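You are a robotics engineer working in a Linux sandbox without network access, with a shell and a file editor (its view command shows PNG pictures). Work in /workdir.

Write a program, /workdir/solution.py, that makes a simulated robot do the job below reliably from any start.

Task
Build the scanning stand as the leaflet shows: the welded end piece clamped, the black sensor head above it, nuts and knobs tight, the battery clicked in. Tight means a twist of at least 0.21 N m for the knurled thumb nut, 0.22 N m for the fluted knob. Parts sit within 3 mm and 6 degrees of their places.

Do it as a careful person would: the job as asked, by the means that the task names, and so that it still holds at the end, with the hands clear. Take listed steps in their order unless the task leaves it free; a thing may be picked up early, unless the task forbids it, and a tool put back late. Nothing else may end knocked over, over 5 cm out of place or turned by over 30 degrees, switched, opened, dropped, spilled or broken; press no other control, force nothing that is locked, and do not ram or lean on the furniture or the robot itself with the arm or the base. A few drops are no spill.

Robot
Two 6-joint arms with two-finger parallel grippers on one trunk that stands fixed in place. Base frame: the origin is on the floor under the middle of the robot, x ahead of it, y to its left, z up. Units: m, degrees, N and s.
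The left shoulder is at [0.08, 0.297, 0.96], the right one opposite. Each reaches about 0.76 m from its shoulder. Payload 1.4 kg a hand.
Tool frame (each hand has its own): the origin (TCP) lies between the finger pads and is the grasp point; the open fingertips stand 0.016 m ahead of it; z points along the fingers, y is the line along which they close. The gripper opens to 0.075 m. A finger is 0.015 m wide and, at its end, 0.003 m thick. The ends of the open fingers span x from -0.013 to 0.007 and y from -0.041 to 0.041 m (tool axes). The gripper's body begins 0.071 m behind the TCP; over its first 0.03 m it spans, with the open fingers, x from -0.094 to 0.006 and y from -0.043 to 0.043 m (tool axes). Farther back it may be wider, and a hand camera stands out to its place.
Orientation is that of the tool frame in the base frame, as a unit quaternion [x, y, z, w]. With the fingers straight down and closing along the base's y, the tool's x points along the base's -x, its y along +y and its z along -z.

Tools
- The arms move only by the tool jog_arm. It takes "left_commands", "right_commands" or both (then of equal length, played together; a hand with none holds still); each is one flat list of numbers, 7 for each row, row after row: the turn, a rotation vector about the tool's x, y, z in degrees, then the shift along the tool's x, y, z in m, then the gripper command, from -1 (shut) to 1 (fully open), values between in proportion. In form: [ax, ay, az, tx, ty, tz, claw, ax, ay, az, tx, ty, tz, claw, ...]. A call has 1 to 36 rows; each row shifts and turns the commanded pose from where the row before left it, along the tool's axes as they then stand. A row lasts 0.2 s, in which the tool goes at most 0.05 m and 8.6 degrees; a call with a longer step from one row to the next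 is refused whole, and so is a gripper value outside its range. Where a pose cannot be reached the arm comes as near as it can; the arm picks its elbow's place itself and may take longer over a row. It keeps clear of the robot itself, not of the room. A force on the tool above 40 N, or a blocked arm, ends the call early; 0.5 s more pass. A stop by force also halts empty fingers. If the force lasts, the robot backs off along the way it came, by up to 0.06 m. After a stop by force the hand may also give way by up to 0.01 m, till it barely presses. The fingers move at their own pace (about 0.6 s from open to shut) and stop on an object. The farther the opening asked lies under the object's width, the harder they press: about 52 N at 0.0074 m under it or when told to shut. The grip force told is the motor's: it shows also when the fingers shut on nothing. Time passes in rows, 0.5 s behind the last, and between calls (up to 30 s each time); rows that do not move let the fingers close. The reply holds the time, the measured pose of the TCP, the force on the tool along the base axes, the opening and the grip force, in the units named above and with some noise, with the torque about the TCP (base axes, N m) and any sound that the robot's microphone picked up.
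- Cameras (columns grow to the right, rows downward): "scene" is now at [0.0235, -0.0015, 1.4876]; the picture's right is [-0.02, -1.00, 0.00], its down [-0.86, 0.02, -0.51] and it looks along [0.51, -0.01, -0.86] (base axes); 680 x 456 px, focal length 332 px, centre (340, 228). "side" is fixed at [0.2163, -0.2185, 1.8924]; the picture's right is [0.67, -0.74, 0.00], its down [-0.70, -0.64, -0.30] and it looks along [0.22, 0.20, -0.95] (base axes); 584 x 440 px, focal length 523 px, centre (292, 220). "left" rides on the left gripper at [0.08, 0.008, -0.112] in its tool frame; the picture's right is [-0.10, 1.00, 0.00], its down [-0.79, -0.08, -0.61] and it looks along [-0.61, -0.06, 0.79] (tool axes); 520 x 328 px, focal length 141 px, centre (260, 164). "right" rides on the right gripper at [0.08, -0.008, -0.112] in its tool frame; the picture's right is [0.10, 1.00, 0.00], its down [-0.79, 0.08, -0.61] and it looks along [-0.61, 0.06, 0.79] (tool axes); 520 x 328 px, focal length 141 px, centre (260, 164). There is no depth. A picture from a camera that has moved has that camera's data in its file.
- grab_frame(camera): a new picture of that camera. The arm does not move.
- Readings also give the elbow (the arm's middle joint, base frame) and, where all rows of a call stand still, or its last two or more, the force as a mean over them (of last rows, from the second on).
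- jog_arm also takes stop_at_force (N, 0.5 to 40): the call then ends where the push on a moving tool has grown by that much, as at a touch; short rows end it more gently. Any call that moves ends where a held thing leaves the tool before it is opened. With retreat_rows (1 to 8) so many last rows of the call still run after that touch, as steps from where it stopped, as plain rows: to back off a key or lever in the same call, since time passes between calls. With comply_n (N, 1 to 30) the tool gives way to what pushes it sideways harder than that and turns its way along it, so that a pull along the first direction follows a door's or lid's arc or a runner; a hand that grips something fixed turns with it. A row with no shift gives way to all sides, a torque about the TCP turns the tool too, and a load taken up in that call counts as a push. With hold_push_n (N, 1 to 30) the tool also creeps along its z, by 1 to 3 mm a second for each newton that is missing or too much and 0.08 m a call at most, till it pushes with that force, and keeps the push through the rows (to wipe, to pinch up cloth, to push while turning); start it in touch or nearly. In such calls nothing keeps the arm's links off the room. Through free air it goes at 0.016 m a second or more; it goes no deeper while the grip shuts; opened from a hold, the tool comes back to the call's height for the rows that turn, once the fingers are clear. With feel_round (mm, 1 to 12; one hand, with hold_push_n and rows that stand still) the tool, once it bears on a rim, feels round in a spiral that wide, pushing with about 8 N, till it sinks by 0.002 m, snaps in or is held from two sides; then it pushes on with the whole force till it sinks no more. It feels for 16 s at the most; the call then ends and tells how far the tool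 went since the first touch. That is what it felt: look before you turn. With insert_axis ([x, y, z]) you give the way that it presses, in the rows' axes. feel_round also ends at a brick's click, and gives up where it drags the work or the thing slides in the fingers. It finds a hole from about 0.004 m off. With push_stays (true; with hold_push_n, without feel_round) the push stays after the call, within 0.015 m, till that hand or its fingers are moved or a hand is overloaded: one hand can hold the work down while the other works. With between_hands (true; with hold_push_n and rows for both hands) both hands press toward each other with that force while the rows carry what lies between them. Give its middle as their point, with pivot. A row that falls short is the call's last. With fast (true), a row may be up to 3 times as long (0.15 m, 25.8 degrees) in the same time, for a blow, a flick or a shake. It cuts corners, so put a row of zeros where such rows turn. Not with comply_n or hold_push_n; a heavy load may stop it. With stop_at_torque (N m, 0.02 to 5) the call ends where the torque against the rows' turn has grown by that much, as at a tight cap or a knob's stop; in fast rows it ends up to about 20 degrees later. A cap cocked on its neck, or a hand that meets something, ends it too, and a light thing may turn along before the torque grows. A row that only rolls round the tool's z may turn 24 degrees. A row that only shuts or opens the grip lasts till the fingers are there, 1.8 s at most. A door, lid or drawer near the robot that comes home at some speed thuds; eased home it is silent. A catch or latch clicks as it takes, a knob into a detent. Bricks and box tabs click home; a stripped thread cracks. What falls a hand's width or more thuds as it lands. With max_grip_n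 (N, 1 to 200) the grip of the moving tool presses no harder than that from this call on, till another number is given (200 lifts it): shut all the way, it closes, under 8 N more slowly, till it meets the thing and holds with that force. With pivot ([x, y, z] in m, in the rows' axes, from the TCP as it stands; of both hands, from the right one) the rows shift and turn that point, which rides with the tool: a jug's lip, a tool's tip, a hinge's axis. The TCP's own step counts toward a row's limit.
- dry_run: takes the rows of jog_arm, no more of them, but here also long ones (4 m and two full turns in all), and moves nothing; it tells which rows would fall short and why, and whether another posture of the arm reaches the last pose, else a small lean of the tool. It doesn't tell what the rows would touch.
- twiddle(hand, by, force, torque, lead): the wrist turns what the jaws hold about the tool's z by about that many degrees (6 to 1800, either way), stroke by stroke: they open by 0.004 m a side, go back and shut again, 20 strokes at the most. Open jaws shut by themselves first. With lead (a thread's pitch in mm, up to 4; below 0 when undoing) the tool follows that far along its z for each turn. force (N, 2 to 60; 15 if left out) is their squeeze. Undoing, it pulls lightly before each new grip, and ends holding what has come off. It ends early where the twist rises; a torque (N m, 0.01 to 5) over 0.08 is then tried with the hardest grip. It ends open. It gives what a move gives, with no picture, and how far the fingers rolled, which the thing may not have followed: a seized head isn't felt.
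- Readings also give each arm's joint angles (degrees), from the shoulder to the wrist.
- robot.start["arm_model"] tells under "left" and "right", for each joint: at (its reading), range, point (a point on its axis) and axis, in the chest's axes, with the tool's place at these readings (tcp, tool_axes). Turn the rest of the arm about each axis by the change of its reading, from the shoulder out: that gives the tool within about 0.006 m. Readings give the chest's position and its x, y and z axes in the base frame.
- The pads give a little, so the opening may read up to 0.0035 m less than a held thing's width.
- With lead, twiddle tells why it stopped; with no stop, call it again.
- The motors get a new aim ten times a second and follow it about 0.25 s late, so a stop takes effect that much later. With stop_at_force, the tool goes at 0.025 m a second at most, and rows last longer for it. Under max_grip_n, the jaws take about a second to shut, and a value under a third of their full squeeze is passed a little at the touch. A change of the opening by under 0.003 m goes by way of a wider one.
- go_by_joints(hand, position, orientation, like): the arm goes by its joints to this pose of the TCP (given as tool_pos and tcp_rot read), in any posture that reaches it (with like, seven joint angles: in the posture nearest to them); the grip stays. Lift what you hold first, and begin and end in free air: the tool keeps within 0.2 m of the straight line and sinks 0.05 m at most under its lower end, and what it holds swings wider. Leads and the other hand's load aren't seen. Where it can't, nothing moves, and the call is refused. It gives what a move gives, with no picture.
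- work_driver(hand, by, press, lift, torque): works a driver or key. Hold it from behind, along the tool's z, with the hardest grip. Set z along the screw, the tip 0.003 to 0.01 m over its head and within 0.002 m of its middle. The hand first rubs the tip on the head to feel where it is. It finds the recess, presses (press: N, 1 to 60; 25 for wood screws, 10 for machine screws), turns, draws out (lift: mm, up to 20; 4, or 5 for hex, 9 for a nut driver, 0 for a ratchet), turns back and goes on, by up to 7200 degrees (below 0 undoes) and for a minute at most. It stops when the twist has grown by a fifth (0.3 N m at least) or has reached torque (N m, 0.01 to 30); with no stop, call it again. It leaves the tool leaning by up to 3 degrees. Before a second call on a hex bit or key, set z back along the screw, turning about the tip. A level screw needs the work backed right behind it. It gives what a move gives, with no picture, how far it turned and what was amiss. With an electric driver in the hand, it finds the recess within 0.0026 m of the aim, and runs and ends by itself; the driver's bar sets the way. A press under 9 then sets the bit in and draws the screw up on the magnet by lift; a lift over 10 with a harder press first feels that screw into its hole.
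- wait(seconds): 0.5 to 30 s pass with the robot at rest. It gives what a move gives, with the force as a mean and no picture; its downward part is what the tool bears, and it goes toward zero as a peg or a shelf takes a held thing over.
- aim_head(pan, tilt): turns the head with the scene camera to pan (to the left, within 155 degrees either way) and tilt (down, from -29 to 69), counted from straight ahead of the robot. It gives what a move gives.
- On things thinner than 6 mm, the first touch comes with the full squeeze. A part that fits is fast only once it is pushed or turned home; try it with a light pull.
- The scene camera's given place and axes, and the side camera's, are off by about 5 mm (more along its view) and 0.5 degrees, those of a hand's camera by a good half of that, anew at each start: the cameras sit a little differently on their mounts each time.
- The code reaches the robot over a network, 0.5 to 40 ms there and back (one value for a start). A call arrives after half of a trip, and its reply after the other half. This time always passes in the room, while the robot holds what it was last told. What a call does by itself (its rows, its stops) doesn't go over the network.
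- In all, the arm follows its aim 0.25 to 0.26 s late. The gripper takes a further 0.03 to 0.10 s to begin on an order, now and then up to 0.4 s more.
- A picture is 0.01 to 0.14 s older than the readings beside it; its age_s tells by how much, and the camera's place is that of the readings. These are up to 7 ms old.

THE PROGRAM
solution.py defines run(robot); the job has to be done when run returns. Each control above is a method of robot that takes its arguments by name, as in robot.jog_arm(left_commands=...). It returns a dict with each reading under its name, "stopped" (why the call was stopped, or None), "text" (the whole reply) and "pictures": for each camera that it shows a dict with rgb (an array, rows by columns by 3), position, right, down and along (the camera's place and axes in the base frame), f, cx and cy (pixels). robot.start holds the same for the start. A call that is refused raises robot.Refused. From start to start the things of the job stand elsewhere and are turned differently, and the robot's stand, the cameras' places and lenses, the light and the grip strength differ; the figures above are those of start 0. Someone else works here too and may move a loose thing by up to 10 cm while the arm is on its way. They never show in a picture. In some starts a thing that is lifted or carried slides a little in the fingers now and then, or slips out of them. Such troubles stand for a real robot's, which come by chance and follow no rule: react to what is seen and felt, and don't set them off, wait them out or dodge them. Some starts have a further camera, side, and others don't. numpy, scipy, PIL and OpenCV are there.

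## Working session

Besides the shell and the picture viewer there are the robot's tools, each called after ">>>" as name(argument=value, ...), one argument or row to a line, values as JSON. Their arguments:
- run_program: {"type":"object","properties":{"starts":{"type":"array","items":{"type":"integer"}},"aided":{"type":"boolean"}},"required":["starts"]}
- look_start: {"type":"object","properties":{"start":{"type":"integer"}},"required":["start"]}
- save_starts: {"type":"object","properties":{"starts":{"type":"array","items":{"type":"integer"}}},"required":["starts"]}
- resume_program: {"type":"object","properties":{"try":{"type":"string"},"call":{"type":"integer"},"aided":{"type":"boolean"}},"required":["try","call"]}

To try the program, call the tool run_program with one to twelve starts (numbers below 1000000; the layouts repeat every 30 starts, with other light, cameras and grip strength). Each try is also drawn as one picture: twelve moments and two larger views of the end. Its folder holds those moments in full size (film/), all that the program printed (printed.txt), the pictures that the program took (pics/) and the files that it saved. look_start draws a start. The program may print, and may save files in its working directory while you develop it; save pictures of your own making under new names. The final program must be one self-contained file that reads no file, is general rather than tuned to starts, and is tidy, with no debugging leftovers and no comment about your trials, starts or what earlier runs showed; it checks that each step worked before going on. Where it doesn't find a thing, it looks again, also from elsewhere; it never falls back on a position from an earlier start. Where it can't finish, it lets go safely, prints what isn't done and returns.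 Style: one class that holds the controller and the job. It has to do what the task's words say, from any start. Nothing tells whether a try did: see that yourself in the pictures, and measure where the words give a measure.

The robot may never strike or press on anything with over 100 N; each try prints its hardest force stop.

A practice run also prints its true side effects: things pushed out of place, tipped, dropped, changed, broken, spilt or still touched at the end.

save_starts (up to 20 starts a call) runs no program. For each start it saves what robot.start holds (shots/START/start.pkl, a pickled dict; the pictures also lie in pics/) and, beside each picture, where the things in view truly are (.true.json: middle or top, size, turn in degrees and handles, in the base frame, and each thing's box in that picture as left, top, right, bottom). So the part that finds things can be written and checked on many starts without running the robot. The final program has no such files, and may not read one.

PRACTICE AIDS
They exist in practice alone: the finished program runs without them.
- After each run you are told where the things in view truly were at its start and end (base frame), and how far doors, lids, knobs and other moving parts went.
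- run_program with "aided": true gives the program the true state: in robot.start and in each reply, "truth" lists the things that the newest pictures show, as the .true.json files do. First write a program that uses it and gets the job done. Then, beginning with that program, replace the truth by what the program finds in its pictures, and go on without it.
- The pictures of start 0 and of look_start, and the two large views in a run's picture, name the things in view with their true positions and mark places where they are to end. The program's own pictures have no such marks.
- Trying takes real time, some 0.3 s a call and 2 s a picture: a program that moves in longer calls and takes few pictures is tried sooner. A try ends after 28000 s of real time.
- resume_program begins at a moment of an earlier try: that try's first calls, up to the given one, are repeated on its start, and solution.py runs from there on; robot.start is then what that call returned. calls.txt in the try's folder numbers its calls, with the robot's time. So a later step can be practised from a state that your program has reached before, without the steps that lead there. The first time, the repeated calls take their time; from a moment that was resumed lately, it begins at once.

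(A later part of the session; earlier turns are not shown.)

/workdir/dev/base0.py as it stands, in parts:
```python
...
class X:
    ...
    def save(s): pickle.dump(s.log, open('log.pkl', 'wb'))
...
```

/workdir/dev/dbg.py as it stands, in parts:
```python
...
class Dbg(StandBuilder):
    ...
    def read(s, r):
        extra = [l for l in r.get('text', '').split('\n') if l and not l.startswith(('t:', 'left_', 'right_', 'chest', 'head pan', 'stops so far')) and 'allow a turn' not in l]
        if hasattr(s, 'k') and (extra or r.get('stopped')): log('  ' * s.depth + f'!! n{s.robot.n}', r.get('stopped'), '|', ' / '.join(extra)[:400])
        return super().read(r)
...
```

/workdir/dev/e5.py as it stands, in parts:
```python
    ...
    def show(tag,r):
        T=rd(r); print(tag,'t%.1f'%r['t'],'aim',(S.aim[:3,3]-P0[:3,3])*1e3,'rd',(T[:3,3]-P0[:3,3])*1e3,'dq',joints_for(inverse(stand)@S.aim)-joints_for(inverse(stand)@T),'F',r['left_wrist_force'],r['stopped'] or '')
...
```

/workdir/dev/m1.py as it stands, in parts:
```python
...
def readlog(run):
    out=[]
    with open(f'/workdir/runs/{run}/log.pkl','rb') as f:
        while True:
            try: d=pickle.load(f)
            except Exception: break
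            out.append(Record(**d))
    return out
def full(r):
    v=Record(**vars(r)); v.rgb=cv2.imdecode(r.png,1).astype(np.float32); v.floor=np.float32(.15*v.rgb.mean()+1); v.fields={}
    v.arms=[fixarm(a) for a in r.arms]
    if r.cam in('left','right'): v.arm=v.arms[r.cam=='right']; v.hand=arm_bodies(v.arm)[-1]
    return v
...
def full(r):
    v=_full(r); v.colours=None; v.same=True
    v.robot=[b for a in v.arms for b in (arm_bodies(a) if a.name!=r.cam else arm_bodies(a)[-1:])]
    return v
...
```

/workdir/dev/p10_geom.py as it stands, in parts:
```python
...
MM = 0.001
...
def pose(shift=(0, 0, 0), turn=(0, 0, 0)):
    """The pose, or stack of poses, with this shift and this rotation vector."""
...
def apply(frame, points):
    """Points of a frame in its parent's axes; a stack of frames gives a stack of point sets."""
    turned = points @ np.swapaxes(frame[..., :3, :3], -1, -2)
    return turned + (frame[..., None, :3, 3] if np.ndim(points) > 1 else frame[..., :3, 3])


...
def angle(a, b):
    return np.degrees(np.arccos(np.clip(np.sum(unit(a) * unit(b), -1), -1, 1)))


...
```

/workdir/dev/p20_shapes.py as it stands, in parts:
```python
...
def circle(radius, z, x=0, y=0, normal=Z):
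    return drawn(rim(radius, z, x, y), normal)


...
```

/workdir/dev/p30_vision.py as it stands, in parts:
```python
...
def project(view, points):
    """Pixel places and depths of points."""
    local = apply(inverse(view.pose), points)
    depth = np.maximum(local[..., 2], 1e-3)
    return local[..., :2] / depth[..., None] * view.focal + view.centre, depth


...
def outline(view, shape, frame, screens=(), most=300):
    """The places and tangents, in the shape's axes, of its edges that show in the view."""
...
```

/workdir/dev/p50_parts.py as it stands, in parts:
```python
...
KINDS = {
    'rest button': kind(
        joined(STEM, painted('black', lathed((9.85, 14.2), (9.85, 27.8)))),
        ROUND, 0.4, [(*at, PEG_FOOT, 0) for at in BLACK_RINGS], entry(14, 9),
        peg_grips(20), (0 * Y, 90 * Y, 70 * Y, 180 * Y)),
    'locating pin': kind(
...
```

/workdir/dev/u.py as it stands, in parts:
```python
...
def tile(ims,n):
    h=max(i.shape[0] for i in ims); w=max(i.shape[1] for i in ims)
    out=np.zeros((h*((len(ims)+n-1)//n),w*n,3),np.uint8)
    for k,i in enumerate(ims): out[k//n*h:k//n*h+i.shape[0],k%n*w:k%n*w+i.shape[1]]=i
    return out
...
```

>>> run_program(
  starts=[132,133,134,135,136,137,138,139,140,141,142,143],
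  aided=true,
)

```text
start 132: the program ran to its end; ended at 4366 s after 2206 calls; force stops 0; side effects: none; picture: runs/047_start132/film.png
truly, at the start (base frame, m): rest button middle [0.473, 0.548, 0.754], turned -180.0 degrees; rest button middle [0.443, 0.3, 0.754], turned -76.0 degrees; rest button middle [0.537, 0.376, 0.754], turned -133.0 degrees; locating pin middle [0.586, 0.516, 0.761], turned -57.0 degrees; locating pin middle [0.598, 0.328, 0.761], turned -148.0 degrees; reference target middle [0.362, 0.58, 0.768], turned -38.0 degrees; reference target middle [0.361, 0.199, 0.763], turned 133.0 degrees; welded end piece middle [0.336, -0.284, 0.761], turned -19.0 degrees; strap clamp middle [0.288, 0.353, 0.746], turned -159.0 degrees; strap clamp middle [0.517, 0.32, 0.746], turned -62.0 degrees; square post middle [0.595, 0.45, 0.83], turned -90.0 degrees; square post middle [0.595, 0.386, 0.83], turned -90.0 degrees; sensor bridge middle [0.326, 0.1, 0.762], turned -90.0 degrees; black sensor head middle [0.584, -0.266, 0.78], turned 107.0 degrees; knurled thumb nut middle [0.273, 0.439, 0.748], turned -108.0 degrees; knurled thumb nut middle [0.611, 0.231, 0.748], turned 33.0 degrees
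truly, at the end (base frame, m): rest button middle [0.509, 0.05, 0.762], turned -59.0 degrees; rest button middle [0.509, 0.15, 0.762], turned -141.0 degrees; locating pin middle [0.455, 0.15, 0.768], turned 33.0 degrees; locating pin middle [0.455, 0.05, 0.768], turned -168.0 degrees; reference target middle [0.42, 0.2, 0.776], turned -101.0 degrees; reference target middle [0.544, 0.0, 0.776], turned -116.0 degrees; welded end piece middle [0.482, 0.1, 0.797], turned -90.0 degrees; strap clamp middle [0.482, 0.181, 0.775], turned 90.0 degrees; strap clamp middle [0.481, 0.02, 0.775], turned -89.0 degrees; square post middle [0.482, 0.248, 0.848], turned -90.0 degrees; square post middle [0.482, -0.048, 0.848], turned -90.0 degrees; sensor bridge middle [0.482, 0.1, 0.922], turned 90.0 degrees; black sensor head middle [0.584, -0.266, 0.78], turned 107.0 degrees; knurled thumb nut middle [0.482, 0.184, 0.797], turned -157.0 degrees; knurled thumb nut middle [0.482, 0.016, 0.797], turned -40.0 degrees; fluted knob middle [0.5, -0.035, 0.935], turned -23.0 degrees
Mishap: the rest button has been moved.
Mishap: the reference target does not go into its seat.
Mishap: the reference target is not where it was.
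Mishap: a reference target is nowhere to be seen.
Mishap: a reference target is nowhere to be seen.
Mishap: a reference target is nowhere to be seen.
Mishap: a reference target is nowhere to be seen.
Mishap: the fluted knob does not sit in its place.
Mishap: the fluted knob is not where it was.
Mishap: a fluted knob is nowhere to be seen.
Mishap: the fluted knob is not where it was.
Mishap: a fluted knob is nowhere to be seen.

start 133: the program ran to its end; ended at 1548 s after 769 calls; force stops 0; side effects: none; picture: runs/047_start133/film.png
truly, at the start (base frame, m): rest button middle [0.699, 0.354, 0.754], turned 19.0 degrees; rest button middle [0.423, 0.363, 0.754], turned 3.0 degrees; rest button middle [0.605, 0.13, 0.754], turned -42.0 degrees; locating pin middle [0.483, 0.305, 0.761], turned -10.0 degrees; locating pin middle [0.363, 0.47, 0.761], turned 48.0 degrees; reference target middle [0.484, 0.5, 0.768], turned 158.0 degrees; reference target middle [0.271, 0.198, 0.768], turned 159.0 degrees; welded end piece middle [0.372, -0.344, 0.761], turned 143.0 degrees; strap clamp middle [0.489, 0.365, 0.754], turned -140.0 degrees; strap clamp middle [0.525, 0.232, 0.746], turned 16.0 degrees; square post middle [0.595, 0.35, 0.83], turned -90.0 degrees; square post middle [0.595, 0.286, 0.83], turned -90.0 degrees; sensor bridge middle [0.326, 0.0, 0.762], turned -90.0 degrees; black sensor head middle [0.668, -0.489, 0.78], turned -175.0 degrees; knurled thumb nut middle [0.276, 0.283, 0.748], turned -5.0 degrees; knurled thumb nut middle [0.453, 0.222, 0.748], turned -151.0 degrees
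truly, at the end (base frame, m): rest button middle [0.455, 0.0, 0.762], turned -105.0 degrees; rest button middle [0.509, 0.05, 0.762], turned -129.0 degrees; rest button middle [0.509, -0.05, 0.762], turned -56.0 degrees; locating pin middle [0.455, -0.05, 0.768], turned 21.0 degrees; locating pin middle [0.455, 0.05, 0.768], turned -168.0 degrees; reference target middle [0.484, 0.5, 0.768], turned 158.0 degrees; reference target middle [0.271, 0.198, 0.768], turned 159.0 degrees; welded end piece middle [0.482, 0.0, 0.797], turned -90.0 degrees; strap clamp middle [0.445, 0.32, 0.754], turned -99.0 degrees; strap clamp middle [0.482, -0.082, 0.776], turned -90.0 degrees; square post middle [0.438, 0.461, 0.826], turned -67.0 degrees; square post middle [0.595, 0.286, 0.83], turned -90.0 degrees; sensor bridge middle [0.326, 0.0, 0.762], turned -90.0 degrees; black sensor head middle [0.668, -0.489, 0.78], turned -175.0 degrees; knurled thumb nut middle [0.276, 0.283, 0.748], turned -5.0 degrees; knurled thumb nut middle [0.453, 0.222, 0.748], turned -151.0 degrees
Mishap: the strap clamp slipped out of the fingers.
Mishap: no hand can get at the strap clamp.
Mishap: no hand can get at the strap clamp.
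Mishap: no hand can get at the strap clamp.
Mishap: no hand can get at the strap clamp.
Mishap: no hand can get at the strap clamp.
Mishap: no hand can get at the strap clamp.
Mishap: no hand can get at the strap clamp.
Mishap: no hand can get at the strap clamp.
Mishap: no hand can get at the strap clamp.
Mishap: no hand can get at the strap clamp.
Mishap: no hand can get at the strap clamp.
Mishap: no hand can get at the strap clamp.
Mishap: no hand can get at the strap clamp.
Not done: strap clamp 2 is not fitted.
Not done: knurled thumb nut 1 is not fitted.
Not done: knurled thumb nut 2 is not fitted.
Not done: reference target 1 is not fitted.
Not done: reference target 2 is not fitted.
Not done: square post 1 is not fitted.
Not done: square post 2 is not fitted.
Not done: sensor bridge 1 is not fitted.
Not done: fluted knob 1 is not fitted.
Not done: fluted knob 2 is not fitted.
Not done: black sensor head 1 is not fitted.
Not done: battery 1 is not fitted.

start 134: the program ran to its end; ended at 2326 s after 1339 calls; force stops 0; side effects: none; picture: runs/047_start134/film.png
truly, at the start (base frame, m): rest button middle [0.303, 0.404, 0.754], turned -57.0 degrees; rest button middle [0.478, 0.301, 0.754], turned 11.0 degrees; rest button middle [0.727, 0.405, 0.754], turned 134.0 degrees; locating pin middle [0.604, 0.128, 0.761], turned -113.0 degrees; locating pin middle [0.344, 0.239, 0.761], turned 107.0 degrees; reference target middle [0.535, 0.32, 0.768], turned -138.0 degrees; reference target middle [0.6, 0.234, 0.768], turned 168.0 degrees; welded end piece middle [0.484, -0.309, 0.761], turned -98.0 degrees; strap clamp middle [0.447, 0.524, 0.746], turned -91.0 degrees; strap clamp middle [0.509, 0.451, 0.754], turned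 108.0 degrees; square post middle [0.595, 0.4, 0.83], turned -90.0 degrees; square post middle [0.595, 0.336, 0.83], turned -90.0 degrees; sensor bridge middle [0.326, 0.05, 0.762], turned -90.0 degrees; black sensor head middle [0.478, -0.169, 0.78], turned -101.0 degrees; knurled thumb nut middle [0.274, 0.265, 0.748], turned 152.0 degrees; knurled thumb nut middle [0.552, 0.542, 0.748], turned 142.0 degrees
truly, at the end (base frame, m): rest button middle [0.509, 0.0, 0.762], turned 41.0 degrees; rest button middle [0.455, 0.05, 0.762], turned 172.0 degrees; locating pin middle [0.455, 0.0, 0.768], turned 159.0 degrees; locating pin middle [0.455, 0.1, 0.768], turned -42.0 degrees; reference target middle [0.42, 0.15, 0.776], turned -17.0 degrees; reference target middle [0.544, -0.05, 0.776], turned 105.0 degrees; welded end piece middle [0.482, 0.05, 0.797], turned -90.0 degrees; strap clamp middle [0.482, 0.131, 0.775], turned 89.0 degrees; strap clamp middle [0.482, -0.031, 0.775], turned -90.0 degrees; square post middle [0.482, -0.098, 0.849], turned -91.0 degrees; square post middle [0.482, 0.197, 0.848], turned -90.0 degrees; sensor bridge middle [0.482, 0.05, 0.922], turned 90.0 degrees; black sensor head middle [0.482, 0.049, 0.94], turned -90.0 degrees; knurled thumb nut middle [0.482, -0.034, 0.797], turned 134.0 degrees; knurled thumb nut middle [0.482, 0.134, 0.797], turned 47.0 degrees; fluted knob middle [0.483, -0.098, 0.933], turned 55.0 degrees

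start 135: the program ran to its end; ended at 2516 s after 1523 calls; force stops 0; side effects: none; picture: runs/047_start135/film.png
truly, at the start (base frame, m): rest button middle [0.326, 0.326, 0.754], turned 126.0 degrees; rest button middle [0.558, 0.325, 0.754], turned 104.0 degrees; rest button middle [0.385, 0.254, 0.754], turned -154.0 degrees; locating pin middle [0.594, 0.321, 0.761], turned 87.0 degrees; locating pin middle [0.507, 0.308, 0.761], turned -53.0 degrees; reference target middle [0.364, 0.492, 0.768], turned 17.0 degrees; reference target middle [0.489, 0.259, 0.768], turned -21.0 degrees; welded end piece middle [0.394, -0.247, 0.761], turned -178.0 degrees; strap clamp middle [0.465, 0.378, 0.756], turned -29.0 degrees; strap clamp middle [0.555, 0.388, 0.753], turned -96.0 degrees; square post middle [0.645, 0.4, 0.83], turned -90.0 degrees; square post middle [0.645, 0.336, 0.83], turned -90.0 degrees; sensor bridge middle [0.376, 0.05, 0.762], turned -90.0 degrees; black sensor head middle [0.442, -0.397, 0.78], turned -24.0 degrees; knurled thumb nut middle [0.542, 0.537, 0.748], turned 25.0 degrees; knurled thumb nut middle [0.79, 0.339, 0.748], turned 29.0 degrees
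truly, at the end (base frame, m): rest button middle [0.505, 0.05, 0.762], turned -176.0 degrees; rest button middle [0.559, 0.1, 0.762], turned 77.0 degrees; rest button middle [0.559, 0.0, 0.762], turned -104.0 degrees; locating pin middle [0.505, 0.1, 0.768], turned -168.0 degrees; locating pin middle [0.505, 0.0, 0.768], turned 172.0 degrees; reference target middle [0.47, 0.15, 0.776], turned 151.0 degrees; reference target middle [0.594, -0.05, 0.776], turned -38.0 degrees; welded end piece middle [0.533, 0.05, 0.797], turned -90.0 degrees; strap clamp middle [0.532, -0.031, 0.775], turned -92.0 degrees; strap clamp middle [0.532, 0.131, 0.775], turned 90.0 degrees; square post middle [0.532, -0.098, 0.848], turned -91.0 degrees; square post middle [0.532, 0.198, 0.848], turned -91.0 degrees; sensor bridge middle [0.532, 0.05, 0.922], turned -90.0 degrees; black sensor head middle [0.532, 0.05, 0.94], turned -89.0 degrees; knurled thumb nut middle [0.532, 0.134, 0.797], turned 134.0 degrees; knurled thumb nut middle [0.532, -0.034, 0.797], turned -18.0 degrees
Mishap: the knurled thumb nut has been moved.

start 136: the program ran to its end; ended at 2226 s after 1308 calls; force stops 0; side effects: none; picture: runs/047_start136/film.png
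truly, at the start (base frame, m): rest button middle [0.725, 0.264, 0.754], turned -170.0 degrees; rest button middle [0.269, 0.073, 0.754], turned 22.0 degrees; rest button middle [0.323, 0.454, 0.754], turned 66.0 degrees; locating pin middle [0.457, 0.237, 0.761], turned 60.0 degrees; locating pin middle [0.299, 0.196, 0.761], turned -154.0 degrees; reference target middle [0.677, 0.226, 0.768], turned 36.0 degrees; reference target middle [0.272, 0.246, 0.768], turned -133.0 degrees; welded end piece middle [0.397, -0.286, 0.761], turned -154.0 degrees; strap clamp middle [0.463, 0.375, 0.754], turned -90.0 degrees; strap clamp middle [0.517, 0.375, 0.754], turned -90.0 degrees; square post middle [0.595, 0.35, 0.83], turned -90.0 degrees; square post middle [0.595, 0.286, 0.83], turned -90.0 degrees; sensor bridge middle [0.326, 0.0, 0.762], turned -90.0 degrees; black sensor head middle [0.798, -0.332, 0.78], turned 32.0 degrees; knurled thumb nut middle [0.386, 0.519, 0.748], turned -11.0 degrees; knurled thumb nut middle [0.626, 0.227, 0.748], turned -67.0 degrees
truly, at the end (base frame, m): rest button middle [0.509, 0.05, 0.762], turned -164.0 degrees; rest button middle [0.509, -0.05, 0.762], turned 92.0 degrees; rest button middle [0.455, 0.0, 0.762], turned -157.0 degrees; locating pin middle [0.455, -0.05, 0.768], turned 112.0 degrees; locating pin middle [0.455, 0.05, 0.768], turned 73.0 degrees; reference target middle [0.544, -0.1, 0.776], turned -12.0 degrees; reference target middle [0.42, 0.1, 0.776], turned -142.0 degrees; welded end piece middle [0.482, 0.0, 0.797], turned -90.0 degrees; strap clamp middle [0.481, -0.081, 0.775], turned -89.0 degrees; strap clamp middle [0.482, 0.08, 0.775], turned 90.0 degrees; square post middle [0.482,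 0.148, 0.848], turned -91.0 degrees; square post middle [0.482, -0.148, 0.848], turned 179.0 degrees; sensor bridge middle [0.481, 0.0, 0.922], turned -90.0 degrees; black sensor head middle [0.481, 0.0, 0.94], turned 90.0 degrees; knurled thumb nut middle [0.482, 0.084, 0.797], turned -125.0 degrees; knurled thumb nut middle [0.482, -0.084, 0.797], turned -157.0 degrees

start 137: the program ran to its end; ended at 2729 s after 1637 calls; force stops 0; side effects: none; picture: runs/047_start137/film.png
truly, at the start (base frame, m): rest button middle [0.44, 0.164, 0.754], turned -120.0 degrees; rest button middle [0.627, 0.116, 0.754], turned -166.0 degrees; rest button middle [0.603, 0.166, 0.754], turned 142.0 degrees; locating pin middle [0.284, 0.224, 0.761], turned 154.0 degrees; locating pin middle [0.289, 0.375, 0.761], turned -43.0 degrees; reference target middle [0.302, 0.447, 0.768], turned -128.0 degrees; reference target middle [0.399, 0.424, 0.768], turned 55.0 degrees; welded end piece middle [0.409, -0.452, 0.761], turned -146.0 degrees; strap clamp middle [0.463, 0.325, 0.754], turned -90.0 degrees; strap clamp middle [0.517, 0.325, 0.754], turned -90.0 degrees; square post middle [0.595, 0.3, 0.83], turned -90.0 degrees; square post middle [0.595, 0.236, 0.83], turned -90.0 degrees; sensor bridge middle [0.326, -0.05, 0.762], turned -90.0 degrees; black sensor head middle [0.758, -0.344, 0.78], turned -99.0 degrees; knurled thumb nut middle [0.479, 0.23, 0.748], turned 154.0 degrees; knurled thumb nut middle [0.679, 0.274, 0.748], turned 167.0 degrees
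truly, at the end (base frame, m): rest button middle [0.509, 0.0, 0.762], turned -38.0 degrees; rest button middle [0.509, -0.1, 0.762], turned -156.0 degrees; rest button middle [0.455, -0.05, 0.762], turned 152.0 degrees; locating pin middle [0.455, -0.1, 0.768], turned 57.0 degrees; locating pin middle [0.455, 0.0, 0.768], turned 100.0 degrees; reference target middle [0.42, 0.05, 0.776], turned 8.0 degrees; reference target middle [0.544, -0.15, 0.776], turned 74.0 degrees; welded end piece middle [0.482, -0.05, 0.797], turned -90.0 degrees; strap clamp middle [0.482, -0.131, 0.775], turned -89.0 degrees; strap clamp middle [0.482, 0.031, 0.775], turned 90.0 degrees; square post middle [0.482, -0.198, 0.848], turned 179.0 degrees; square post middle [0.482, 0.098, 0.848], turned -91.0 degrees; sensor bridge middle [0.483, -0.051, 0.922], turned 90.0 degrees; black sensor head middle [0.483, -0.051, 0.94], turned -90.0 degrees; knurled thumb nut middle [0.482, -0.134, 0.797], turned 101.0 degrees; knurled thumb nut middle [0.482, 0.034, 0.797], turned 118.0 degrees
Mishap: the square post slipped out of the fingers.
Mishap: the black sensor head slipped out of the fingers.
Mishap: the black sensor head slipped out of the fingers.

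start 138: the program ran to its end; ended at 2755 s after 1693 calls; force stops 0; side effects: none; picture: runs/047_start138/film.png
truly, at the start (base frame, m): rest button middle [0.331, 0.312, 0.754], turned 177.0 degrees; rest button middle [0.553, 0.384, 0.754], turned 7.0 degrees; rest button middle [0.464, 0.441, 0.754], turned -44.0 degrees; locating pin middle [0.526, 0.461, 0.761], turned 8.0 degrees; locating pin middle [0.575, 0.221, 0.761], turned -78.0 degrees; reference target middle [0.408, 0.423, 0.768], turned 48.0 degrees; reference target middle [0.646, 0.352, 0.768], turned -73.0 degrees; welded end piece middle [0.389, -0.396, 0.761], turned 19.0 degrees; strap clamp middle [0.51, 0.241, 0.746], turned -152.0 degrees; strap clamp middle [0.579, 0.289, 0.746], turned 175.0 degrees; square post middle [0.645, 0.3, 0.83], turned -90.0 degrees; square post middle [0.645, 0.236, 0.83], turned -90.0 degrees; sensor bridge middle [0.376, -0.05, 0.762], turned -90.0 degrees; black sensor head middle [0.422, -0.271, 0.78], turned -18.0 degrees; knurled thumb nut middle [0.318, 0.105, 0.748], turned 159.0 degrees; knurled thumb nut middle [0.683, 0.019, 0.748], turned -168.0 degrees
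truly, at the end (base frame, m): rest button middle [0.559, -0.1, 0.762], turned 81.0 degrees; rest button middle [0.559, 0.0, 0.762], turned 19.0 degrees; rest button middle [0.505, -0.05, 0.762], turned 154.0 degrees; locating pin middle [0.505, 0.0, 0.768], turned -92.0 degrees; reference target middle [0.47, 0.05, 0.776], turned 178.0 degrees; reference target middle [0.594, -0.15, 0.776], turned -138.0 degrees; welded end piece middle [0.532, -0.05, 0.797], turned -90.0 degrees; strap clamp middle [0.531, -0.13, 0.775], turned -88.0 degrees; strap clamp middle [0.532, 0.031, 0.775], turned 92.0 degrees; square post middle [0.532, 0.098, 0.848], turned -91.0 degrees; square post middle [0.532, -0.198, 0.848], turned -91.0 degrees; sensor bridge middle [0.532, -0.05, 0.922], turned -90.0 degrees; black sensor head middle [0.532, -0.05, 0.94], turned 89.0 degrees; knurled thumb nut middle [0.532, -0.134, 0.797], turned -111.0 degrees; knurled thumb nut middle [0.532, 0.034, 0.797], turned 46.0 degrees; fluted knob middle [0.532, -0.198, 0.933], turned 68.0 degrees
Mishap: the welded end piece is not where it was.

start 139: the program ran to its end; ended at 3629 s after 1886 calls; force stops 0; side effects: none; picture: runs/047_start139/film.png
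truly, at the start (base frame, m): rest button middle [0.46, 0.14, 0.754], turned 173.0 degrees; rest button middle [0.369, 0.028, 0.75], turned 70.0 degrees; rest button middle [0.585, 0.115, 0.754], turned 55.0 degrees; locating pin middle [0.645, 0.148, 0.761], turned -25.0 degrees; locating pin middle [0.485, 0.336, 0.761], turned -82.0 degrees; reference target middle [0.31, 0.335, 0.768], turned 109.0 degrees; reference target middle [0.284, 0.218, 0.768], turned -19.0 degrees; welded end piece middle [0.354, -0.434, 0.761], turned -141.0 degrees; strap clamp middle [0.463, 0.275, 0.754], turned -90.0 degrees; strap clamp middle [0.517, 0.275, 0.754], turned -90.0 degrees; square post middle [0.595, 0.25, 0.83], turned -90.0 degrees; square post middle [0.595, 0.186, 0.83], turned -90.0 degrees; sensor bridge middle [0.326, -0.1, 0.762], turned -90.0 degrees; black sensor head middle [0.492, -0.298, 0.78], turned -147.0 degrees; knurled thumb nut middle [0.442, 0.396, 0.748], turned -108.0 degrees; knurled thumb nut middle [0.736, 0.184, 0.748], turned -103.0 degrees
truly, at the end (base frame, m): rest button middle [0.455, -0.1, 0.762], turned 35.0 degrees; rest button middle [0.509, -0.15, 0.762], turned -150.0 degrees; rest button middle [0.509, -0.05, 0.762], turned 28.0 degrees; locating pin middle [0.455, -0.15, 0.768], turned -102.0 degrees; locating pin middle [0.455, -0.05, 0.768], turned -56.0 degrees; reference target middle [0.42, 0.0, 0.776], turned 98.0 degrees; reference target middle [0.544, -0.2, 0.776], turned -93.0 degrees; welded end piece middle [0.482, -0.1, 0.797], turned -90.0 degrees; strap clamp middle [0.482, -0.181, 0.775], turned -90.0 degrees; strap clamp middle [0.482, -0.019, 0.775], turned 90.0 degrees; square post middle [0.482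, -0.248, 0.848], turned -91.0 degrees; square post middle [0.482, 0.048, 0.848], turned -2.0 degrees; sensor bridge middle [0.482, -0.1, 0.922], turned 90.0 degrees; black sensor head middle [0.483, -0.1, 0.94], turned -91.0 degrees; knurled thumb nut middle [0.482, -0.016, 0.797], turned -155.0 degrees; knurled thumb nut middle [0.482, -0.184, 0.797], turned 171.0 degrees
Mishap: the rest button is not where it was.
Mishap: the rest button is not where it was.
Mishap: the rest button has been moved.
Mishap: the rest button has been moved.
Mishap: the rest button slipped out of the fingers.
Mishap: the welded end piece is not where it was.
Mishap: the right arm finds no free way.

start 140: the program ran to its end; ended at 3633 s after 2175 calls; force stops 0; side effects: none; picture: runs/047_start140/film.png
truly, at the start (base frame, m): rest button middle [0.368, 0.04, 0.75], turned -90.0 degrees; rest button middle [0.623, 0.104, 0.754], turned -168.0 degrees; rest button middle [0.672, 0.268, 0.754], turned -94.0 degrees; locating pin middle [0.477, 0.336, 0.761], turned 138.0 degrees; locating pin middle [0.272, -0.106, 0.761], turned -2.0 degrees; reference target middle [0.567, 0.136, 0.768], turned 97.0 degrees; reference target middle [0.568, 0.335, 0.768], turned 156.0 degrees; welded end piece middle [0.371, -0.369, 0.761], turned -9.0 degrees; strap clamp middle [0.506, 0.189, 0.746], turned 75.0 degrees; strap clamp middle [0.517, 0.275, 0.754], turned -90.0 degrees; square post middle [0.595, 0.25, 0.83], turned -90.0 degrees; square post middle [0.595, 0.186, 0.83], turned -90.0 degrees; sensor bridge middle [0.325, -0.1, 0.762], turned -90.0 degrees; black sensor head middle [0.433, -0.564, 0.78], turned 75.0 degrees; knurled thumb nut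 middle [0.459, 0.161, 0.748], turned 176.0 degrees; knurled thumb nut middle [0.634, -0.014, 0.748], turned 146.0 degrees
truly, at the end (base frame, m): rest button middle [0.509, -0.15, 0.762], turned 26.0 degrees; rest button middle [0.509, -0.05, 0.762], turned 131.0 degrees; rest button middle [0.455, -0.1, 0.762], turned -102.0 degrees; locating pin middle [0.455, -0.05, 0.768], turned -8.0 degrees; locating pin middle [0.455, -0.15, 0.768], turned -12.0 degrees; reference target middle [0.544, -0.2, 0.776], turned 86.0 degrees; reference target middle [0.42, 0.0, 0.776], turned 88.0 degrees; welded end piece middle [0.482, -0.1, 0.797], turned -90.0 degrees; strap clamp middle [0.481, -0.181, 0.775], turned -90.0 degrees; strap clamp middle [0.482, -0.019, 0.775], turned 90.0 degrees; square post middle [0.482, -0.248, 0.848], turned -1.0 degrees; square post middle [0.482, 0.048, 0.848], turned -92.0 degrees; sensor bridge middle [0.481, -0.101, 0.922], turned 90.0 degrees; black sensor head middle [0.481, -0.101, 0.94], turned -91.0 degrees; knurled thumb nut middle [0.482, -0.016, 0.797], turned -106.0 degrees; knurled thumb nut middle [0.482, -0.184, 0.797], turned 144.0 degrees
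Mishap: the left arm fell short of its way.
Mishap: the square post is not where it was.
Mishap: no hand can get at the square post.
solution.py:2277: RuntimeWarning: invalid value encountered in subtract
  gains = (left[0] - left) * np.cumprod(free)
Mishap: no hand can get at the sensor bridge.
Mishap: the square post is not where it was.
Mishap: the fluted knob does not go into its seat.

start 141: the program ran to its end; ended at 2943 s after 1691 calls; force stops 2, the hardest at 40 N; side effects: none; picture: runs/047_start141/film.png
truly, at the start (base frame, m): rest button middle [0.533, 0.158, 0.754], turned -102.0 degrees; rest button middle [0.7, 0.144, 0.754], turned -54.0 degrees; rest button middle [0.441, 0.152, 0.749], turned -117.0 degrees; locating pin middle [0.575, 0.225, 0.761], turned -138.0 degrees; locating pin middle [0.416, -0.15, 0.761], turned 82.0 degrees; reference target middle [0.663, 0.075, 0.768], turned -143.0 degrees; reference target middle [0.456, 0.409, 0.768], turned -64.0 degrees; welded end piece middle [0.378, -0.479, 0.761], turned -79.0 degrees; strap clamp middle [0.39, 0.395, 0.746], turned 57.0 degrees; strap clamp middle [0.619, 0.156, 0.746], turned -104.0 degrees; square post middle [0.645, 0.3, 0.83], turned -90.0 degrees; square post middle [0.645, 0.236, 0.83], turned -90.0 degrees; sensor bridge middle [0.346, -0.117, 0.762], turned -85.0 degrees; black sensor head middle [0.496, -0.294, 0.78], turned 138.0 degrees; knurled thumb nut middle [0.331, 0.225, 0.748], turned -61.0 degrees; knurled thumb nut middle [0.665, -0.002, 0.748], turned -17.0 degrees
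truly, at the end (base frame, m): rest button middle [0.559, -0.1, 0.762], turned -40.0 degrees; rest button middle [0.505, -0.05, 0.762], turned -26.0 degrees; rest button middle [0.559, 0.0, 0.762], turned -13.0 degrees; locating pin middle [0.505, 0.0, 0.768], turned -124.0 degrees; locating pin middle [0.505, -0.1, 0.768], turned -144.0 degrees; reference target middle [0.594, -0.15, 0.776], turned -122.0 degrees; reference target middle [0.47, 0.05, 0.776], turned -94.0 degrees; welded end piece middle [0.532, -0.05, 0.797], turned -90.0 degrees; strap clamp middle [0.532, 0.031, 0.775], turned 90.0 degrees; strap clamp middle [0.532, -0.131, 0.775], turned -89.0 degrees; square post middle [0.532, 0.098, 0.848], turned -91.0 degrees; square post middle [0.532, -0.198, 0.848], turned -91.0 degrees; sensor bridge middle [0.532, -0.051, 0.922], turned 90.0 degrees; black sensor head middle [0.531, -0.051, 0.94], turned -90.0 degrees; knurled thumb nut middle [0.532, 0.034, 0.797], turned -127.0 degrees; knurled thumb nut middle [0.532, -0.134, 0.797], turned 41.0 degrees
Mishap: the fingers miss the fluted knob on its stud.
Mishap: the fingers miss the fluted knob on its stud.
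Mishap: the fluted knob has been moved.

start 142: the program ran to its end; ended at 2731 s after 1539 calls; force stops 0; side effects: none; picture: runs/047_start142/film.png
truly, at the start (base frame, m): rest button middle [0.335, 0.363, 0.754], turned 42.0 degrees; rest button middle [0.568, 0.221, 0.754], turned -21.0 degrees; rest button middle [0.434, 0.437, 0.754], turned -69.0 degrees; locating pin middle [0.666, 0.415, 0.761], turned -145.0 degrees; locating pin middle [0.486, 0.255, 0.761], turned -97.0 degrees; reference target middle [0.356, 0.2, 0.768], turned 94.0 degrees; reference target middle [0.471, 0.491, 0.768], turned 119.0 degrees; welded end piece middle [0.379, -0.266, 0.761], turned -90.0 degrees; strap clamp middle [0.513, 0.375, 0.754], turned -90.0 degrees; strap clamp middle [0.584, 0.376, 0.754], turned -75.0 degrees; square post middle [0.645, 0.35, 0.83], turned -90.0 degrees; square post middle [0.645, 0.286, 0.83], turned -90.0 degrees; sensor bridge middle [0.376, 0.0, 0.762], turned -90.0 degrees; black sensor head middle [0.508, -0.275, 0.78], turned -80.0 degrees; knurled thumb nut middle [0.345, 0.445, 0.748], turned -14.0 degrees; knurled thumb nut middle [0.654, 0.008, 0.748], turned 3.0 degrees
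truly, at the end (base frame, m): rest button middle [0.559, 0.05, 0.762], turned 94.0 degrees; rest button middle [0.559, -0.05, 0.762], turned 17.0 degrees; rest button middle [0.505, 0.0, 0.762], turned 122.0 degrees; locating pin middle [0.505, 0.05, 0.768], turned -94.0 degrees; locating pin middle [0.505, -0.05, 0.768], turned -176.0 degrees; reference target middle [0.594, -0.1, 0.776], turned 6.0 degrees; reference target middle [0.47, 0.1, 0.776], turned 79.0 degrees; welded end piece middle [0.533, 0.0, 0.797], turned -90.0 degrees; strap clamp middle [0.532, -0.081, 0.775], turned -90.0 degrees; strap clamp middle [0.532, 0.08, 0.775], turned 90.0 degrees; square post middle [0.532, 0.148, 0.848], turned -90.0 degrees; square post middle [0.532, -0.148, 0.848], turned -91.0 degrees; sensor bridge middle [0.531, 0.0, 0.922], turned -90.0 degrees; black sensor head middle [0.531, 0.0, 0.94], turned 89.0 degrees; knurled thumb nut middle [0.532, 0.084, 0.797], turned 165.0 degrees; knurled thumb nut middle [0.532, -0.084, 0.797], turned 41.0 degrees
Mishap: the knurled thumb nut has been moved.

start 143: the program ran to its end; ended at 3070 s after 1660 calls; force stops 0; side effects: none; picture: runs/047_start143/film.png
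truly, at the start (base frame, m): rest button middle [0.627, 0.506, 0.754], turned -111.0 degrees; rest button middle [0.673, 0.447, 0.754], turned 74.0 degrees; rest button middle [0.747, 0.321, 0.754], turned 25.0 degrees; locating pin middle [0.478, 0.261, 0.748], turned 4.0 degrees; locating pin middle [0.301, 0.327, 0.761], turned -104.0 degrees; reference target middle [0.529, 0.333, 0.768], turned 143.0 degrees; reference target middle [0.463, 0.359, 0.768], turned -150.0 degrees; welded end piece middle [0.346, -0.183, 0.761], turned 171.0 degrees; strap clamp middle [0.423, 0.272, 0.746], turned -122.0 degrees; strap clamp middle [0.543, 0.391, 0.746], turned 54.0 degrees; square post middle [0.595, 0.4, 0.83], turned -90.0 degrees; square post middle [0.595, 0.336, 0.83], turned -90.0 degrees; sensor bridge middle [0.326, 0.05, 0.762], turned -90.0 degrees; black sensor head middle [0.529, -0.311, 0.78], turned 18.0 degrees; knurled thumb nut middle [0.274, 0.489, 0.748], turned 68.0 degrees; knurled thumb nut middle [0.363, 0.518, 0.748], turned 125.0 degrees
truly, at the end (base frame, m): rest button middle [0.455, 0.05, 0.762], turned 114.0 degrees; rest button middle [0.509, 0.1, 0.762], turned 142.0 degrees; rest button middle [0.509, 0.0, 0.762], turned 107.0 degrees; locating pin middle [0.455, 0.0, 0.768], turned 18.0 degrees; locating pin middle [0.455, 0.1, 0.768], turned -147.0 degrees; reference target middle [0.544, -0.05, 0.776], turned 150.0 degrees; reference target middle [0.42, 0.15, 0.776], turned -159.0 degrees; welded end piece middle [0.482, 0.05, 0.797], turned -90.0 degrees; strap clamp middle [0.483, -0.031, 0.775], turned -91.0 degrees; strap clamp middle [0.482, 0.131, 0.775], turned 90.0 degrees; square post middle [0.482, 0.198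, 0.848], turned -92.0 degrees; square post middle [0.482, -0.098, 0.848], turned -91.0 degrees; sensor bridge middle [0.482, 0.05, 0.922], turned 90.0 degrees; black sensor head middle [0.481, 0.05, 0.94], turned 89.0 degrees; knurled thumb nut middle [0.482, -0.034, 0.797], turned -117.0 degrees; knurled thumb nut middle [0.482, 0.134, 0.797], turned 142.0 degrees
solution.py:2277: RuntimeWarning: invalid value encountered in subtract
  gains = (left[0] - left) * np.cumprod(free)
Mishap: no hand can get at the sensor bridge.
Mishap: the rest button is not where it was.
Mishap: the strap clamp slipped out of the fingers.
```

```bash
cd /workdir; cp clean_042.py solution.py; f=runs/047_start132/out.txt; n=$(grep -n -m1 "target does not go" $f | cut -d: -f1); s=$(head -$n $f | grep -n "^  pick n" | tail -1 | cut -d: -f1); sed -n "$((s-4)),$((n+3))p" $f | grep -v "look#\|plan\|inspect ->" | cut -c1-170 | awk 'NR<28 || !/^ *b /'
```

```text
    measured reference target [-139.7   67.0    5.0  -31.9   40.3   72.1] 2.3 true-mine [14.0 11.8 -0.7] yaw 133.0
  pick n656 t1124 reference target left grip[ -4.5   0.0  50.7   0.0 153.0   0.0] -> [  62.0 -100.0    8.0    0.0    0.0  -30.0] seat 0 c0.0 q[-32.1  58.8 -29.7 -55.8   0
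    tracked [-0.5  0.2 -0.2]
    tracked [-0.0  0.1 -0.2]
  place n666 t1138 gap 22.0 force [ 0.3 -0.9 -2.7] hold err [-2.3  0.0  5.6  0.0 -0.9  0.0]
  hold found 0.56/128 amt [ 1.0  0.1 -0.2  0.4  0.0] > [-194.1  165.9   18.9  -18.2   55.4  113.2] -2.7
  hold found 0.49/133 amt [-0.1 -0.5 -0.0 -0.5 -0.0] > [-0.3  0.7 21.7  0.2 -0.4  0.1] -1.5
  insert n670 t1146 left [  62.0 -100.0    8.0    0.0    0.0  -30.0]
    enter n670 t1146 left [  62.0 -100.0    8.0    0.0    0.0  -30.0]
      hook n670 t1146 left [  62.0 -100.0   22.0    0.0    0.0  -30.0]
        hold found 0.56/131 amt [-0.1 -0.1  0.1 -0.4 -0.0] > [ 2.8  0.7 19.9  4.1 -8.5 -0.1] 1.8
        b [-0.0 -0.0 -2.5] > [-11.5   9.3  -6.5   5.8  -5.8  -0.5] 1.4
        hook -> True
      sink n675 t1150 left [  62.0 -100.0    8.0    0.0    0.0  -30.0]
      b [-0.0 -0.0 -2.5] > [-12.6   7.2  -9.8   0.2  -0.3  -0.7] 1.8
    hold found 0.90/40 amt [-3.2  0.1 -0.0  0.0  0.0] > [-11.5   7.5 -11.0   0.4  -0.3  -0.7] 1.8
    enter n679 t1155 left [  64.9 -101.5    8.0    0.0    0.0  -30.0]
      hook n679 t1155 left [  64.9 -101.5   22.0    0.0    0.0  -30.0]
        hold found 0.60/120 amt [ 0.1  0.0  0.1  0.4 -0.0] > [ 3.6  2.0 15.5  8.0 -4.0  0.1] 1.0
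        b [-0.0 -0.0 -2.5] > [-3.3  9.6 -4.3  9.1 -2.7  0.2] 1.0
        hook -> True
      sink n684 t1160 left [  64.9 -101.5    8.0    0.0    0.0  -30.0]
      b [-0.0 -0.0 -2.5] > [ -4.8   2.7 -11.3  -0.4   0.2  -0.7] 2.9
    hold found 0.91/43 amt [-0.5 -0.1  0.0 -0.0 -0.0] > [ -5.3   2.8 -11.3  -0.4   0.2  -0.8] 2.9
    enter n688 t1164 left [ 60.6 -97.9   8.0   0.0   0.0 -30.0]
      hook n688 t1164 left [ 60.6 -97.9  22.0   0.0   0.0 -30.0]
        hold found 0.51/114 amt [-0.5  0.3 -0.2 -0.1  0.0] > [-3.3  1.0 12.3 -7.4  4.6  0.3] 0.7
        hook -> True
      sink n693 t1169 left [ 60.6 -97.9   8.0   0.0   0.0 -30.0]
    hold found 0.90/41 amt [ 0.6 -0.0 -0.0  0.0  0.0] > [-14.3  10.8 -11.8  -0.8   0.6   0.7] 5.6
    enter n698 t1175 left [  62.2 -100.8    8.0    0.0    0.0  -30.0]
      hook n698 t1175 left [  62.2 -100.8   22.0    0.0    0.0  -30.0]
        hold found 0.54/127 amt [ 0.1 -0.3  0.2  0.3 -0.0] > [-4.2 -1.7 16.2 -7.2  5.3  0.0] 1.7
        hook -> True
      sink n703 t1180 left [  62.2 -100.8    8.0    0.0    0.0  -30.0]
    hold found 0.95/38 amt [-0.0  0.0  0.0  0.0 -0.0] > [-14.3   9.2 -11.7  -0.7   0.6   0.8] 6.1
    enter n708 t1186 left [  64.9 -102.3    8.0    0.0    0.0  -30.0]
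      hook n708 t1186 left [  64.9 -102.3   22.0    0.0    0.0  -30.0]
        hold found 0.59/115 amt [-0.1  0.2 -0.1 -0.0  0.0] > [ 0.0 -3.6 14.1 -7.7  4.8 -0.2] -0.4
        hook -> True
      sink n713 t1190 left [  64.9 -102.3    8.0    0.0    0.0  -30.0]
    hold found 0.90/39 amt [ 0.1  0.0  0.0  0.0 -0.0] > [ -7.6  11.9 -11.7  -0.6   0.6   0.6] 6.4
    enter n718 t1196 left [ 57.3 -98.0   8.0   0.0   0.0 -30.0]
      hook n718 t1196 left [ 57.3 -98.0  22.0   0.0   0.0 -30.0]
        hold found 0.55/128 amt [-0.1  0.2 -0.1 -0.1  0.0] > [-2.2  4.1 19.1  7.7 -4.6 -0.2] -0.9
        hook -> True
      sink n723 t1201 left [ 57.3 -98.0   8.0   0.0   0.0 -30.0]
    hold found 0.97/31 amt [-0.0 -0.1  0.0  0.0 -0.0] > [-16.1   5.3 -11.5   0.2   0.6  -1.0] -0.2
    RAISED insert RuntimeError('the reference target does not go into its seat') 
recover n727 t1206 
  put_down n728 t1208 left
    place n728 t1208 gap 22.0 force [ 0.6 -0.4 -2.7] hold err [-2.3 -0.2  7.6 -0.1 -1.0 -0.0]
```

```bash
cd /workdir; cat dev/p84_insert.py dev/p85_screw.py
```

```text
    # ------------------------------------------------------- inserting

    def leaning(self, arm, mouth):
        """A way to stroke the held part over the mouth, and its leaning pose there."""
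        kind = arm.part.kind
        ways = kind.ways @ mouth[:3, :3].T
        frames = about(apply(mouth, kind.tip), pose(turn=np.cross(Z, ways) * kind.lean)) @ mouth
        costs = self.pose_costs(arm, frames @ inverse(arm.hold), arm.grip.width - 0.008, 0.01,
                                self.bodies(arm)).clip(None, 9)
        costs -= 0.01 * leeway(arm, posture(arm, frames @ inverse(arm.hold)))
        lever = np.linalg.norm(arm.grip.point - kind.tip)
        costs += np.abs(ways @ arm.tool[:3, 0]) * lever / 0.05
        best = np.argmin(costs + self.chance.uniform(0, 0.7, len(ways)) * (costs < 8))
        return ways[best], frames[best]

    def hook(self, arm, mouth):
        """Strokes the leaning part over the mouth till it catches; False if it slides past."""
        part = arm.part
        way, frame = self.leaning(arm, mouth)
        start = shifted(frame, -RUN_UP * way)
        self.carry(arm, start, 0.009)
        self.carry(arm, start, 0.005, free=False)
        self.check_hold(arm, 0.5)
        self.carry(arm, start, 0, free=False)
        for pull in np.arange(0, 4.6, 0.5):
            off = offset(part, frame)
            if off[2] < -0.004:
                break
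            if off @ way > 0.004 + pull * MM:
                return False
            ahead = unit((max(off @ way, 0) + 0.005) * way - off * (1, 1, 0))
            self.bear(arm, shifted(frame, off), pull * ahead - PUSH * Z)
        return True

    def sink(self, arm, goal, strokes=10):
        """Presses the held part down upright, and works it to and fro wherever it sticks."""
        part, before, stuck = arm.part, np.inf, 0
        while stuck < strokes:
            off = offset(part, goal)
            if off[2] < 0:
                return
            stuck = stuck + 1 if off[2] > before - MM else 0
            before, pull = min(before, off[2]), min(0.7 * stuck, 3)
            way = unit((self.chance.normal(0, 0.5 * MM, 3) - off) * (1, 1, 0))
            twist = about(apply(goal, part.kind.tip), spin(Z, pull * self.chance.uniform(-1, 1)))
            self.bear(arm, shifted(twist @ goal, off), pull * way - (PUSH + 1) * Z, 3)

    def snap(self, arm, goal):
        """Presses the held part down harder and harder, rocking it, till it clicks home."""
        frame = shifted(goal, offset(arm.part, goal))
        for force in range(8, 25, 2):
            rock = pose(turn=self.chance.uniform(-1, 1, 3) * (force - 8) / 5)
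            if not self.clicked:
                self.bear(arm, frame @ rock, self.chance.uniform(-1, 1, 3) - force * Z, 3)
        self.bear(arm, frame, 0 * Z)

    def level(self, arm, goal):
        """Lets the held part settle in the mouth of its seat, and grips it anew."""
        self.open_to(arm, arm.gap + 0.007)
        self.open_to(arm, 0)
        arm.hold = inverse(arm.tool) @ shifted(goal, 0.002 * Z)
        self.locate(arm)
        self.check_hold(arm)

    def enter(self, arm, goal):
        """Tries once to get the held part in; if it has come beside its stud, it is drawn off."""
        part = arm.part
        mouth = shifted(goal, part.kind.depth * Z)
        if not part.kind.lean:
            self.carry(arm, mouth, 0.005)
            self.check_hold(arm, 0.5)
            self.carry(arm, mouth, 0, free=False)
        if not part.kind.lean or self.hook(arm, mouth):
            self.sink(arm, goal)
            off = offset(part, goal)
            if part.kind.thread and 0.003 < apart(off, 0) < 0.009:
                self.bear(arm, shifted(goal, off), 3 * unit(off * (1, 1, 0)) - PUSH * Z, 3)
        self.bear(arm, shifted(goal, offset(part, goal)), -PUSH * Z, 3)

    def insert(self, arm, seat):
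        """Works the held part into its seat, and looks whether it is down."""
        part, self.clicked = arm.part, False
        for attempt, nearer in enumerate(np.array([0, 2.5, -2.5, 0, 5, -5]) * MM):
            sight = unit(middle_of(part) - apply(arm.tool, EYE))
            aside = self.chance.normal(nearer * sight, min(attempt, 1) * 0.6 * MM)
            goal = shifted(seat, aside * (1, 1, 0))
            self.enter(arm, goal)
            self.check_hold(arm, 0.5)
            off = offset(part, goal)
            height = off[2] - sight[2] * (off[:2] @ sight[:2]) / (sight[:2] @ sight[:2] + 0.3)
            centred = apart(off, 0) < 0.0065
            if part.name == 'battery':
                if centred:
                    self.snap(arm, goal)
                if centred and not self.clicked and height < 0.005:
                    self.level(arm, goal)
                    self.snap(arm, goal)
                if self.clicked:
                    return
            elif centred and height < max(0.0025, min(attempt, 2) * part.kind.depth / 5):
                self.bear(arm, shifted(goal, off), -8 * Z, 3)
                return
            over = off[2] - part.kind.depth
            if centred and abs(over) < 0.005:
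                farther = -over * sight[2] / (sight[2] ** 2 + 0.3)
                arm.hold = inverse(arm.tool) @ shifted(part.pose, farther * sight)
            self.lift(arm, 0.01 - min(over, 0), step=0.004, free=False)
            self.sync(arm)
        raise RuntimeError(f'the {part.name} does not go into its seat')

    # -------------------------------------------------------- screwing

    def longest_stroke(self, part, seat):
        """The arm, the grip and the part's poses along the best turn that a hand can give it."""
        frames, strokes = seat @ spin(Z, np.arange(720, 0, -8)), []
        for arm in self.arms:
            bodies = self.bodies(arm, part, alone=True)
            for grip in [one for one in part.kind.grips if one.tool[2, 2] < 0]:
                tools = shifted(frames, -2 * MM * Z) @ grip.tool
                costs = self.pose_costs(arm, tools, grip.width, 0.02, bodies)
                run = max(np.split(np.arange(len(frames)), np.flatnonzero(costs > 2.5)), key=len)
                worth = 4 - grip.cost - (angle(grip.tool[:3, 2], -Z) / 40) ** 2
                strokes.append((np.sum(worth - costs[run[1:]]), arm, grip, frames[run[1:]]))
        return max(strokes, key=lambda one: one[0])[1:]

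    def height_on_stud(self, arm, part, seat):
        """Looks how far a part on its stud still is above its seat."""
        view = self.look(arm)
        part.pose = fit([(view, view.robot + self.bodies(arm, part)[1:])], part.kind.shape,
                        part.pose, np.diag([0.3 * MM, 0.3 * MM, 3 * MM, 0.1, 0.1, 0.01])).pose
        height = np.clip(offset(part, seat)[2], -MM, part.kind.thread + 0.004)
        part.pose = shifted(seat, height * Z)
        return height

    @staticmethod
    def twist(arm, part):
        """The torque with which the part resists being done up."""
        return arm.moment[2] + np.cross(arm.tool[:3, 3] - part.pose[:3, 3], arm.force)[2]

    def tighten(self, arm, part, path):
        """Turns along this path till the twist is well over tight; the steps taken, else 0."""
        twists = [0] * 5
        for step in path:
            self.follow(arm, np.array([step, step]), free=False)
            twists.append(self.twist(arm, part))
            if np.mean(twists[-2:]) > FIRM_TWIST or np.mean(twists[-5:]) > 0.8 * FIRM_TWIST:
                return len(twists) - 5
        return 0

    def screw(self, part, seat):
        """Runs a nut or a knob down its stud with a light grip, and does it up with a hard one."""
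        arm, grip, frames = self.longest_stroke(part, seat)
        self.take_turn(arm)
        arm.opening, heights = grip.width + 0.009, [np.inf] * 4
        first = shifted(frames[0], offset(part, seat)) @ grip.tool
        self.travel(arm, self.stretched(arm, first, 0.025 * Z))
        self.track(arm, part)
        self.glide(arm, first)
        for _ in range(600 // len(frames)):
            heights.append(self.height_on_stud(arm, part, seat))
            down = heights[-1] < 0.5 * MM or heights[-5] - heights[-1] < 0.04 * MM * len(frames)
            back, path = (posture(arm, shifted(frames, (heights[-1] - lower) * Z) @ grip.tool)
                          for lower in (0, 2 * MM))
            self.open_to(arm, 0, max_grip_n=200 if down else 20)
            if abs(arm.gap - grip.width + MM) > 0.005:
                raise RuntimeError(f'the fingers miss the {part.name} on its stud')
            if down:
                steps = self.tighten(arm, part, path)
            else:
                steps = 0
                self.follow(arm, path, free=False)
            if steps and heights[-1] > 0.004:
                self.follow(arm, back[steps - 1::-1], free=False)
                steps = 1
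            elif steps:
                self.follow(arm, back[[max(steps - 2, 0)]], free=False)
                self.open_to(arm, grip.width + 0.009)
                part.pose = seat
                return self.lift(arm, 0.03)
            self.open_to(arm, grip.width + 0.009)
            self.follow(arm, back[steps - 1::-1], free=False)
        raise RuntimeError(f'the {part.name} does not get tight')
```

```bash
cd /workdir/dev; f=../runs/047_start132/out.txt; awk '/^recover n727/,/^fit_part.*target 1/' $f | grep "measured\|RAISED\|survey n\|pick n\|sitting" | cut -c1-150 | uniq -c -w 50 | head -24; grep -B6 -A8 "^  pick n656" $f | grep -o "look#[0-9]*" | tr '\n' ' '; cat > show.py <<'E'
# show.py RUN NAME k,k,k [half px] [x,y,z]: crops round the listed part or a point
exec(open('m1.py').read())
L=readlog(sys.argv[1]); name=[k for k in KINDS if sys.argv[2] in k][0]; h=int((sys.argv+[50])[4]); ims=[]
for k in map(int,sys.argv[3].split(',')):
    v=full(L[k]); sh=KINDS[name].shape; F=[F for n,F,_ in L[k].parts if n==name]
    if len(sys.argv)>5: at=np.array(sys.argv[5].split(','),float)*MM
    else: at=min((apply(f,sh.middle) for f in F),key=lambda m:angle(m-v.pose[:3,3],v.pose[:3,2]-.3*v.pose[:3,1]))
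    c=project(v,at)[0].clip(0,700); z=140/h
    im=cv2.resize(cv2.getRectSubPix(v.rgb,(2*h,2*h),tuple(map(float,c))),None,fx=z,fy=z,interpolation=cv2.INTER_CUBIC).clip(0,255).astype(np.uint8)
    for f in F:
        for p in project(v,apply(f,outline(v,sh,f,[],60)[0]))[0]: cv2.circle(im,tuple(np.int32(((p-c).clip(-999,999))*z+140).tolist()),1,(0,255,0),-1)
    cv2.putText(im,str(k),(3,14),0,.5,(255,0,0)); ims.append(im)
u.save('a',u.tile(ims,min(len(ims),5)))
E
```

```text
      1     RAISED inspect LookupError('the reference target is not where it was') 
      1   survey n755 t1242 reference target
      2       RAISED inspect LookupError('the reference target is not where it was') 
      1     RAISED survey LookupError('a reference target is nowhere to be seen') 
      1   survey n880 t1477 reference target
      2       RAISED inspect LookupError('the reference target is not where it was') 
      1     RAISED survey LookupError('a reference target is nowhere to be seen') 
      1   survey n1013 t1736 reference target
      2       RAISED inspect LookupError('the reference target is not where it was') 
      1     RAISED survey LookupError('a reference target is nowhere to be seen') 
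      1   survey n1142 t1972 reference target
      2       RAISED inspect LookupError('the reference target is not where it was') 
      1     RAISED survey LookupError('a reference target is nowhere to be seen') 
      1   survey n1271 t2216 reference target
      1       measured reference target [-30.1  97.8  27.3 -89.2 -25.2  90.7] 1.8 true-mine [ 0.3 -0.3  0.2] yaw 70.0
      1     measured reference target [-30.3  97.2  27.5 -89.6 -24.5  89.8] 1.7 true-mine [ 0.4 -0.2  0.2] yaw 70.0
      1   pick n1289 t2259 reference target left grip[  7.7   0.0  46.2  -0.0 -99.0  -0.0] -> [ -44.5 -104.3   27.5   21.2  -79.0   24.8] seat None c0.0 q[-39
      1     measured reference target [ -45.1 -106.0   28.1   20.8  -79.8   24.0] 2.0 true-mine [ 0.2 -0.5 -0.2] yaw 118.0
      1   pick n1316 t2302 reference target left grip[ -6.4   0.0  48.9   0.0 135.0   0.0] -> [  62.0 -100.0    8.0    0.0   -0.0  -15.0] seat 0 c0.0 q[-35.2 
      1     sitting reference target True [ 0.1  0.3  0.2 -0.2  0.1  0.0] true-mine [0.0 0.0 0.1] yaw -116.0
look#146 look#147 look#148 look#149 look#150 
```

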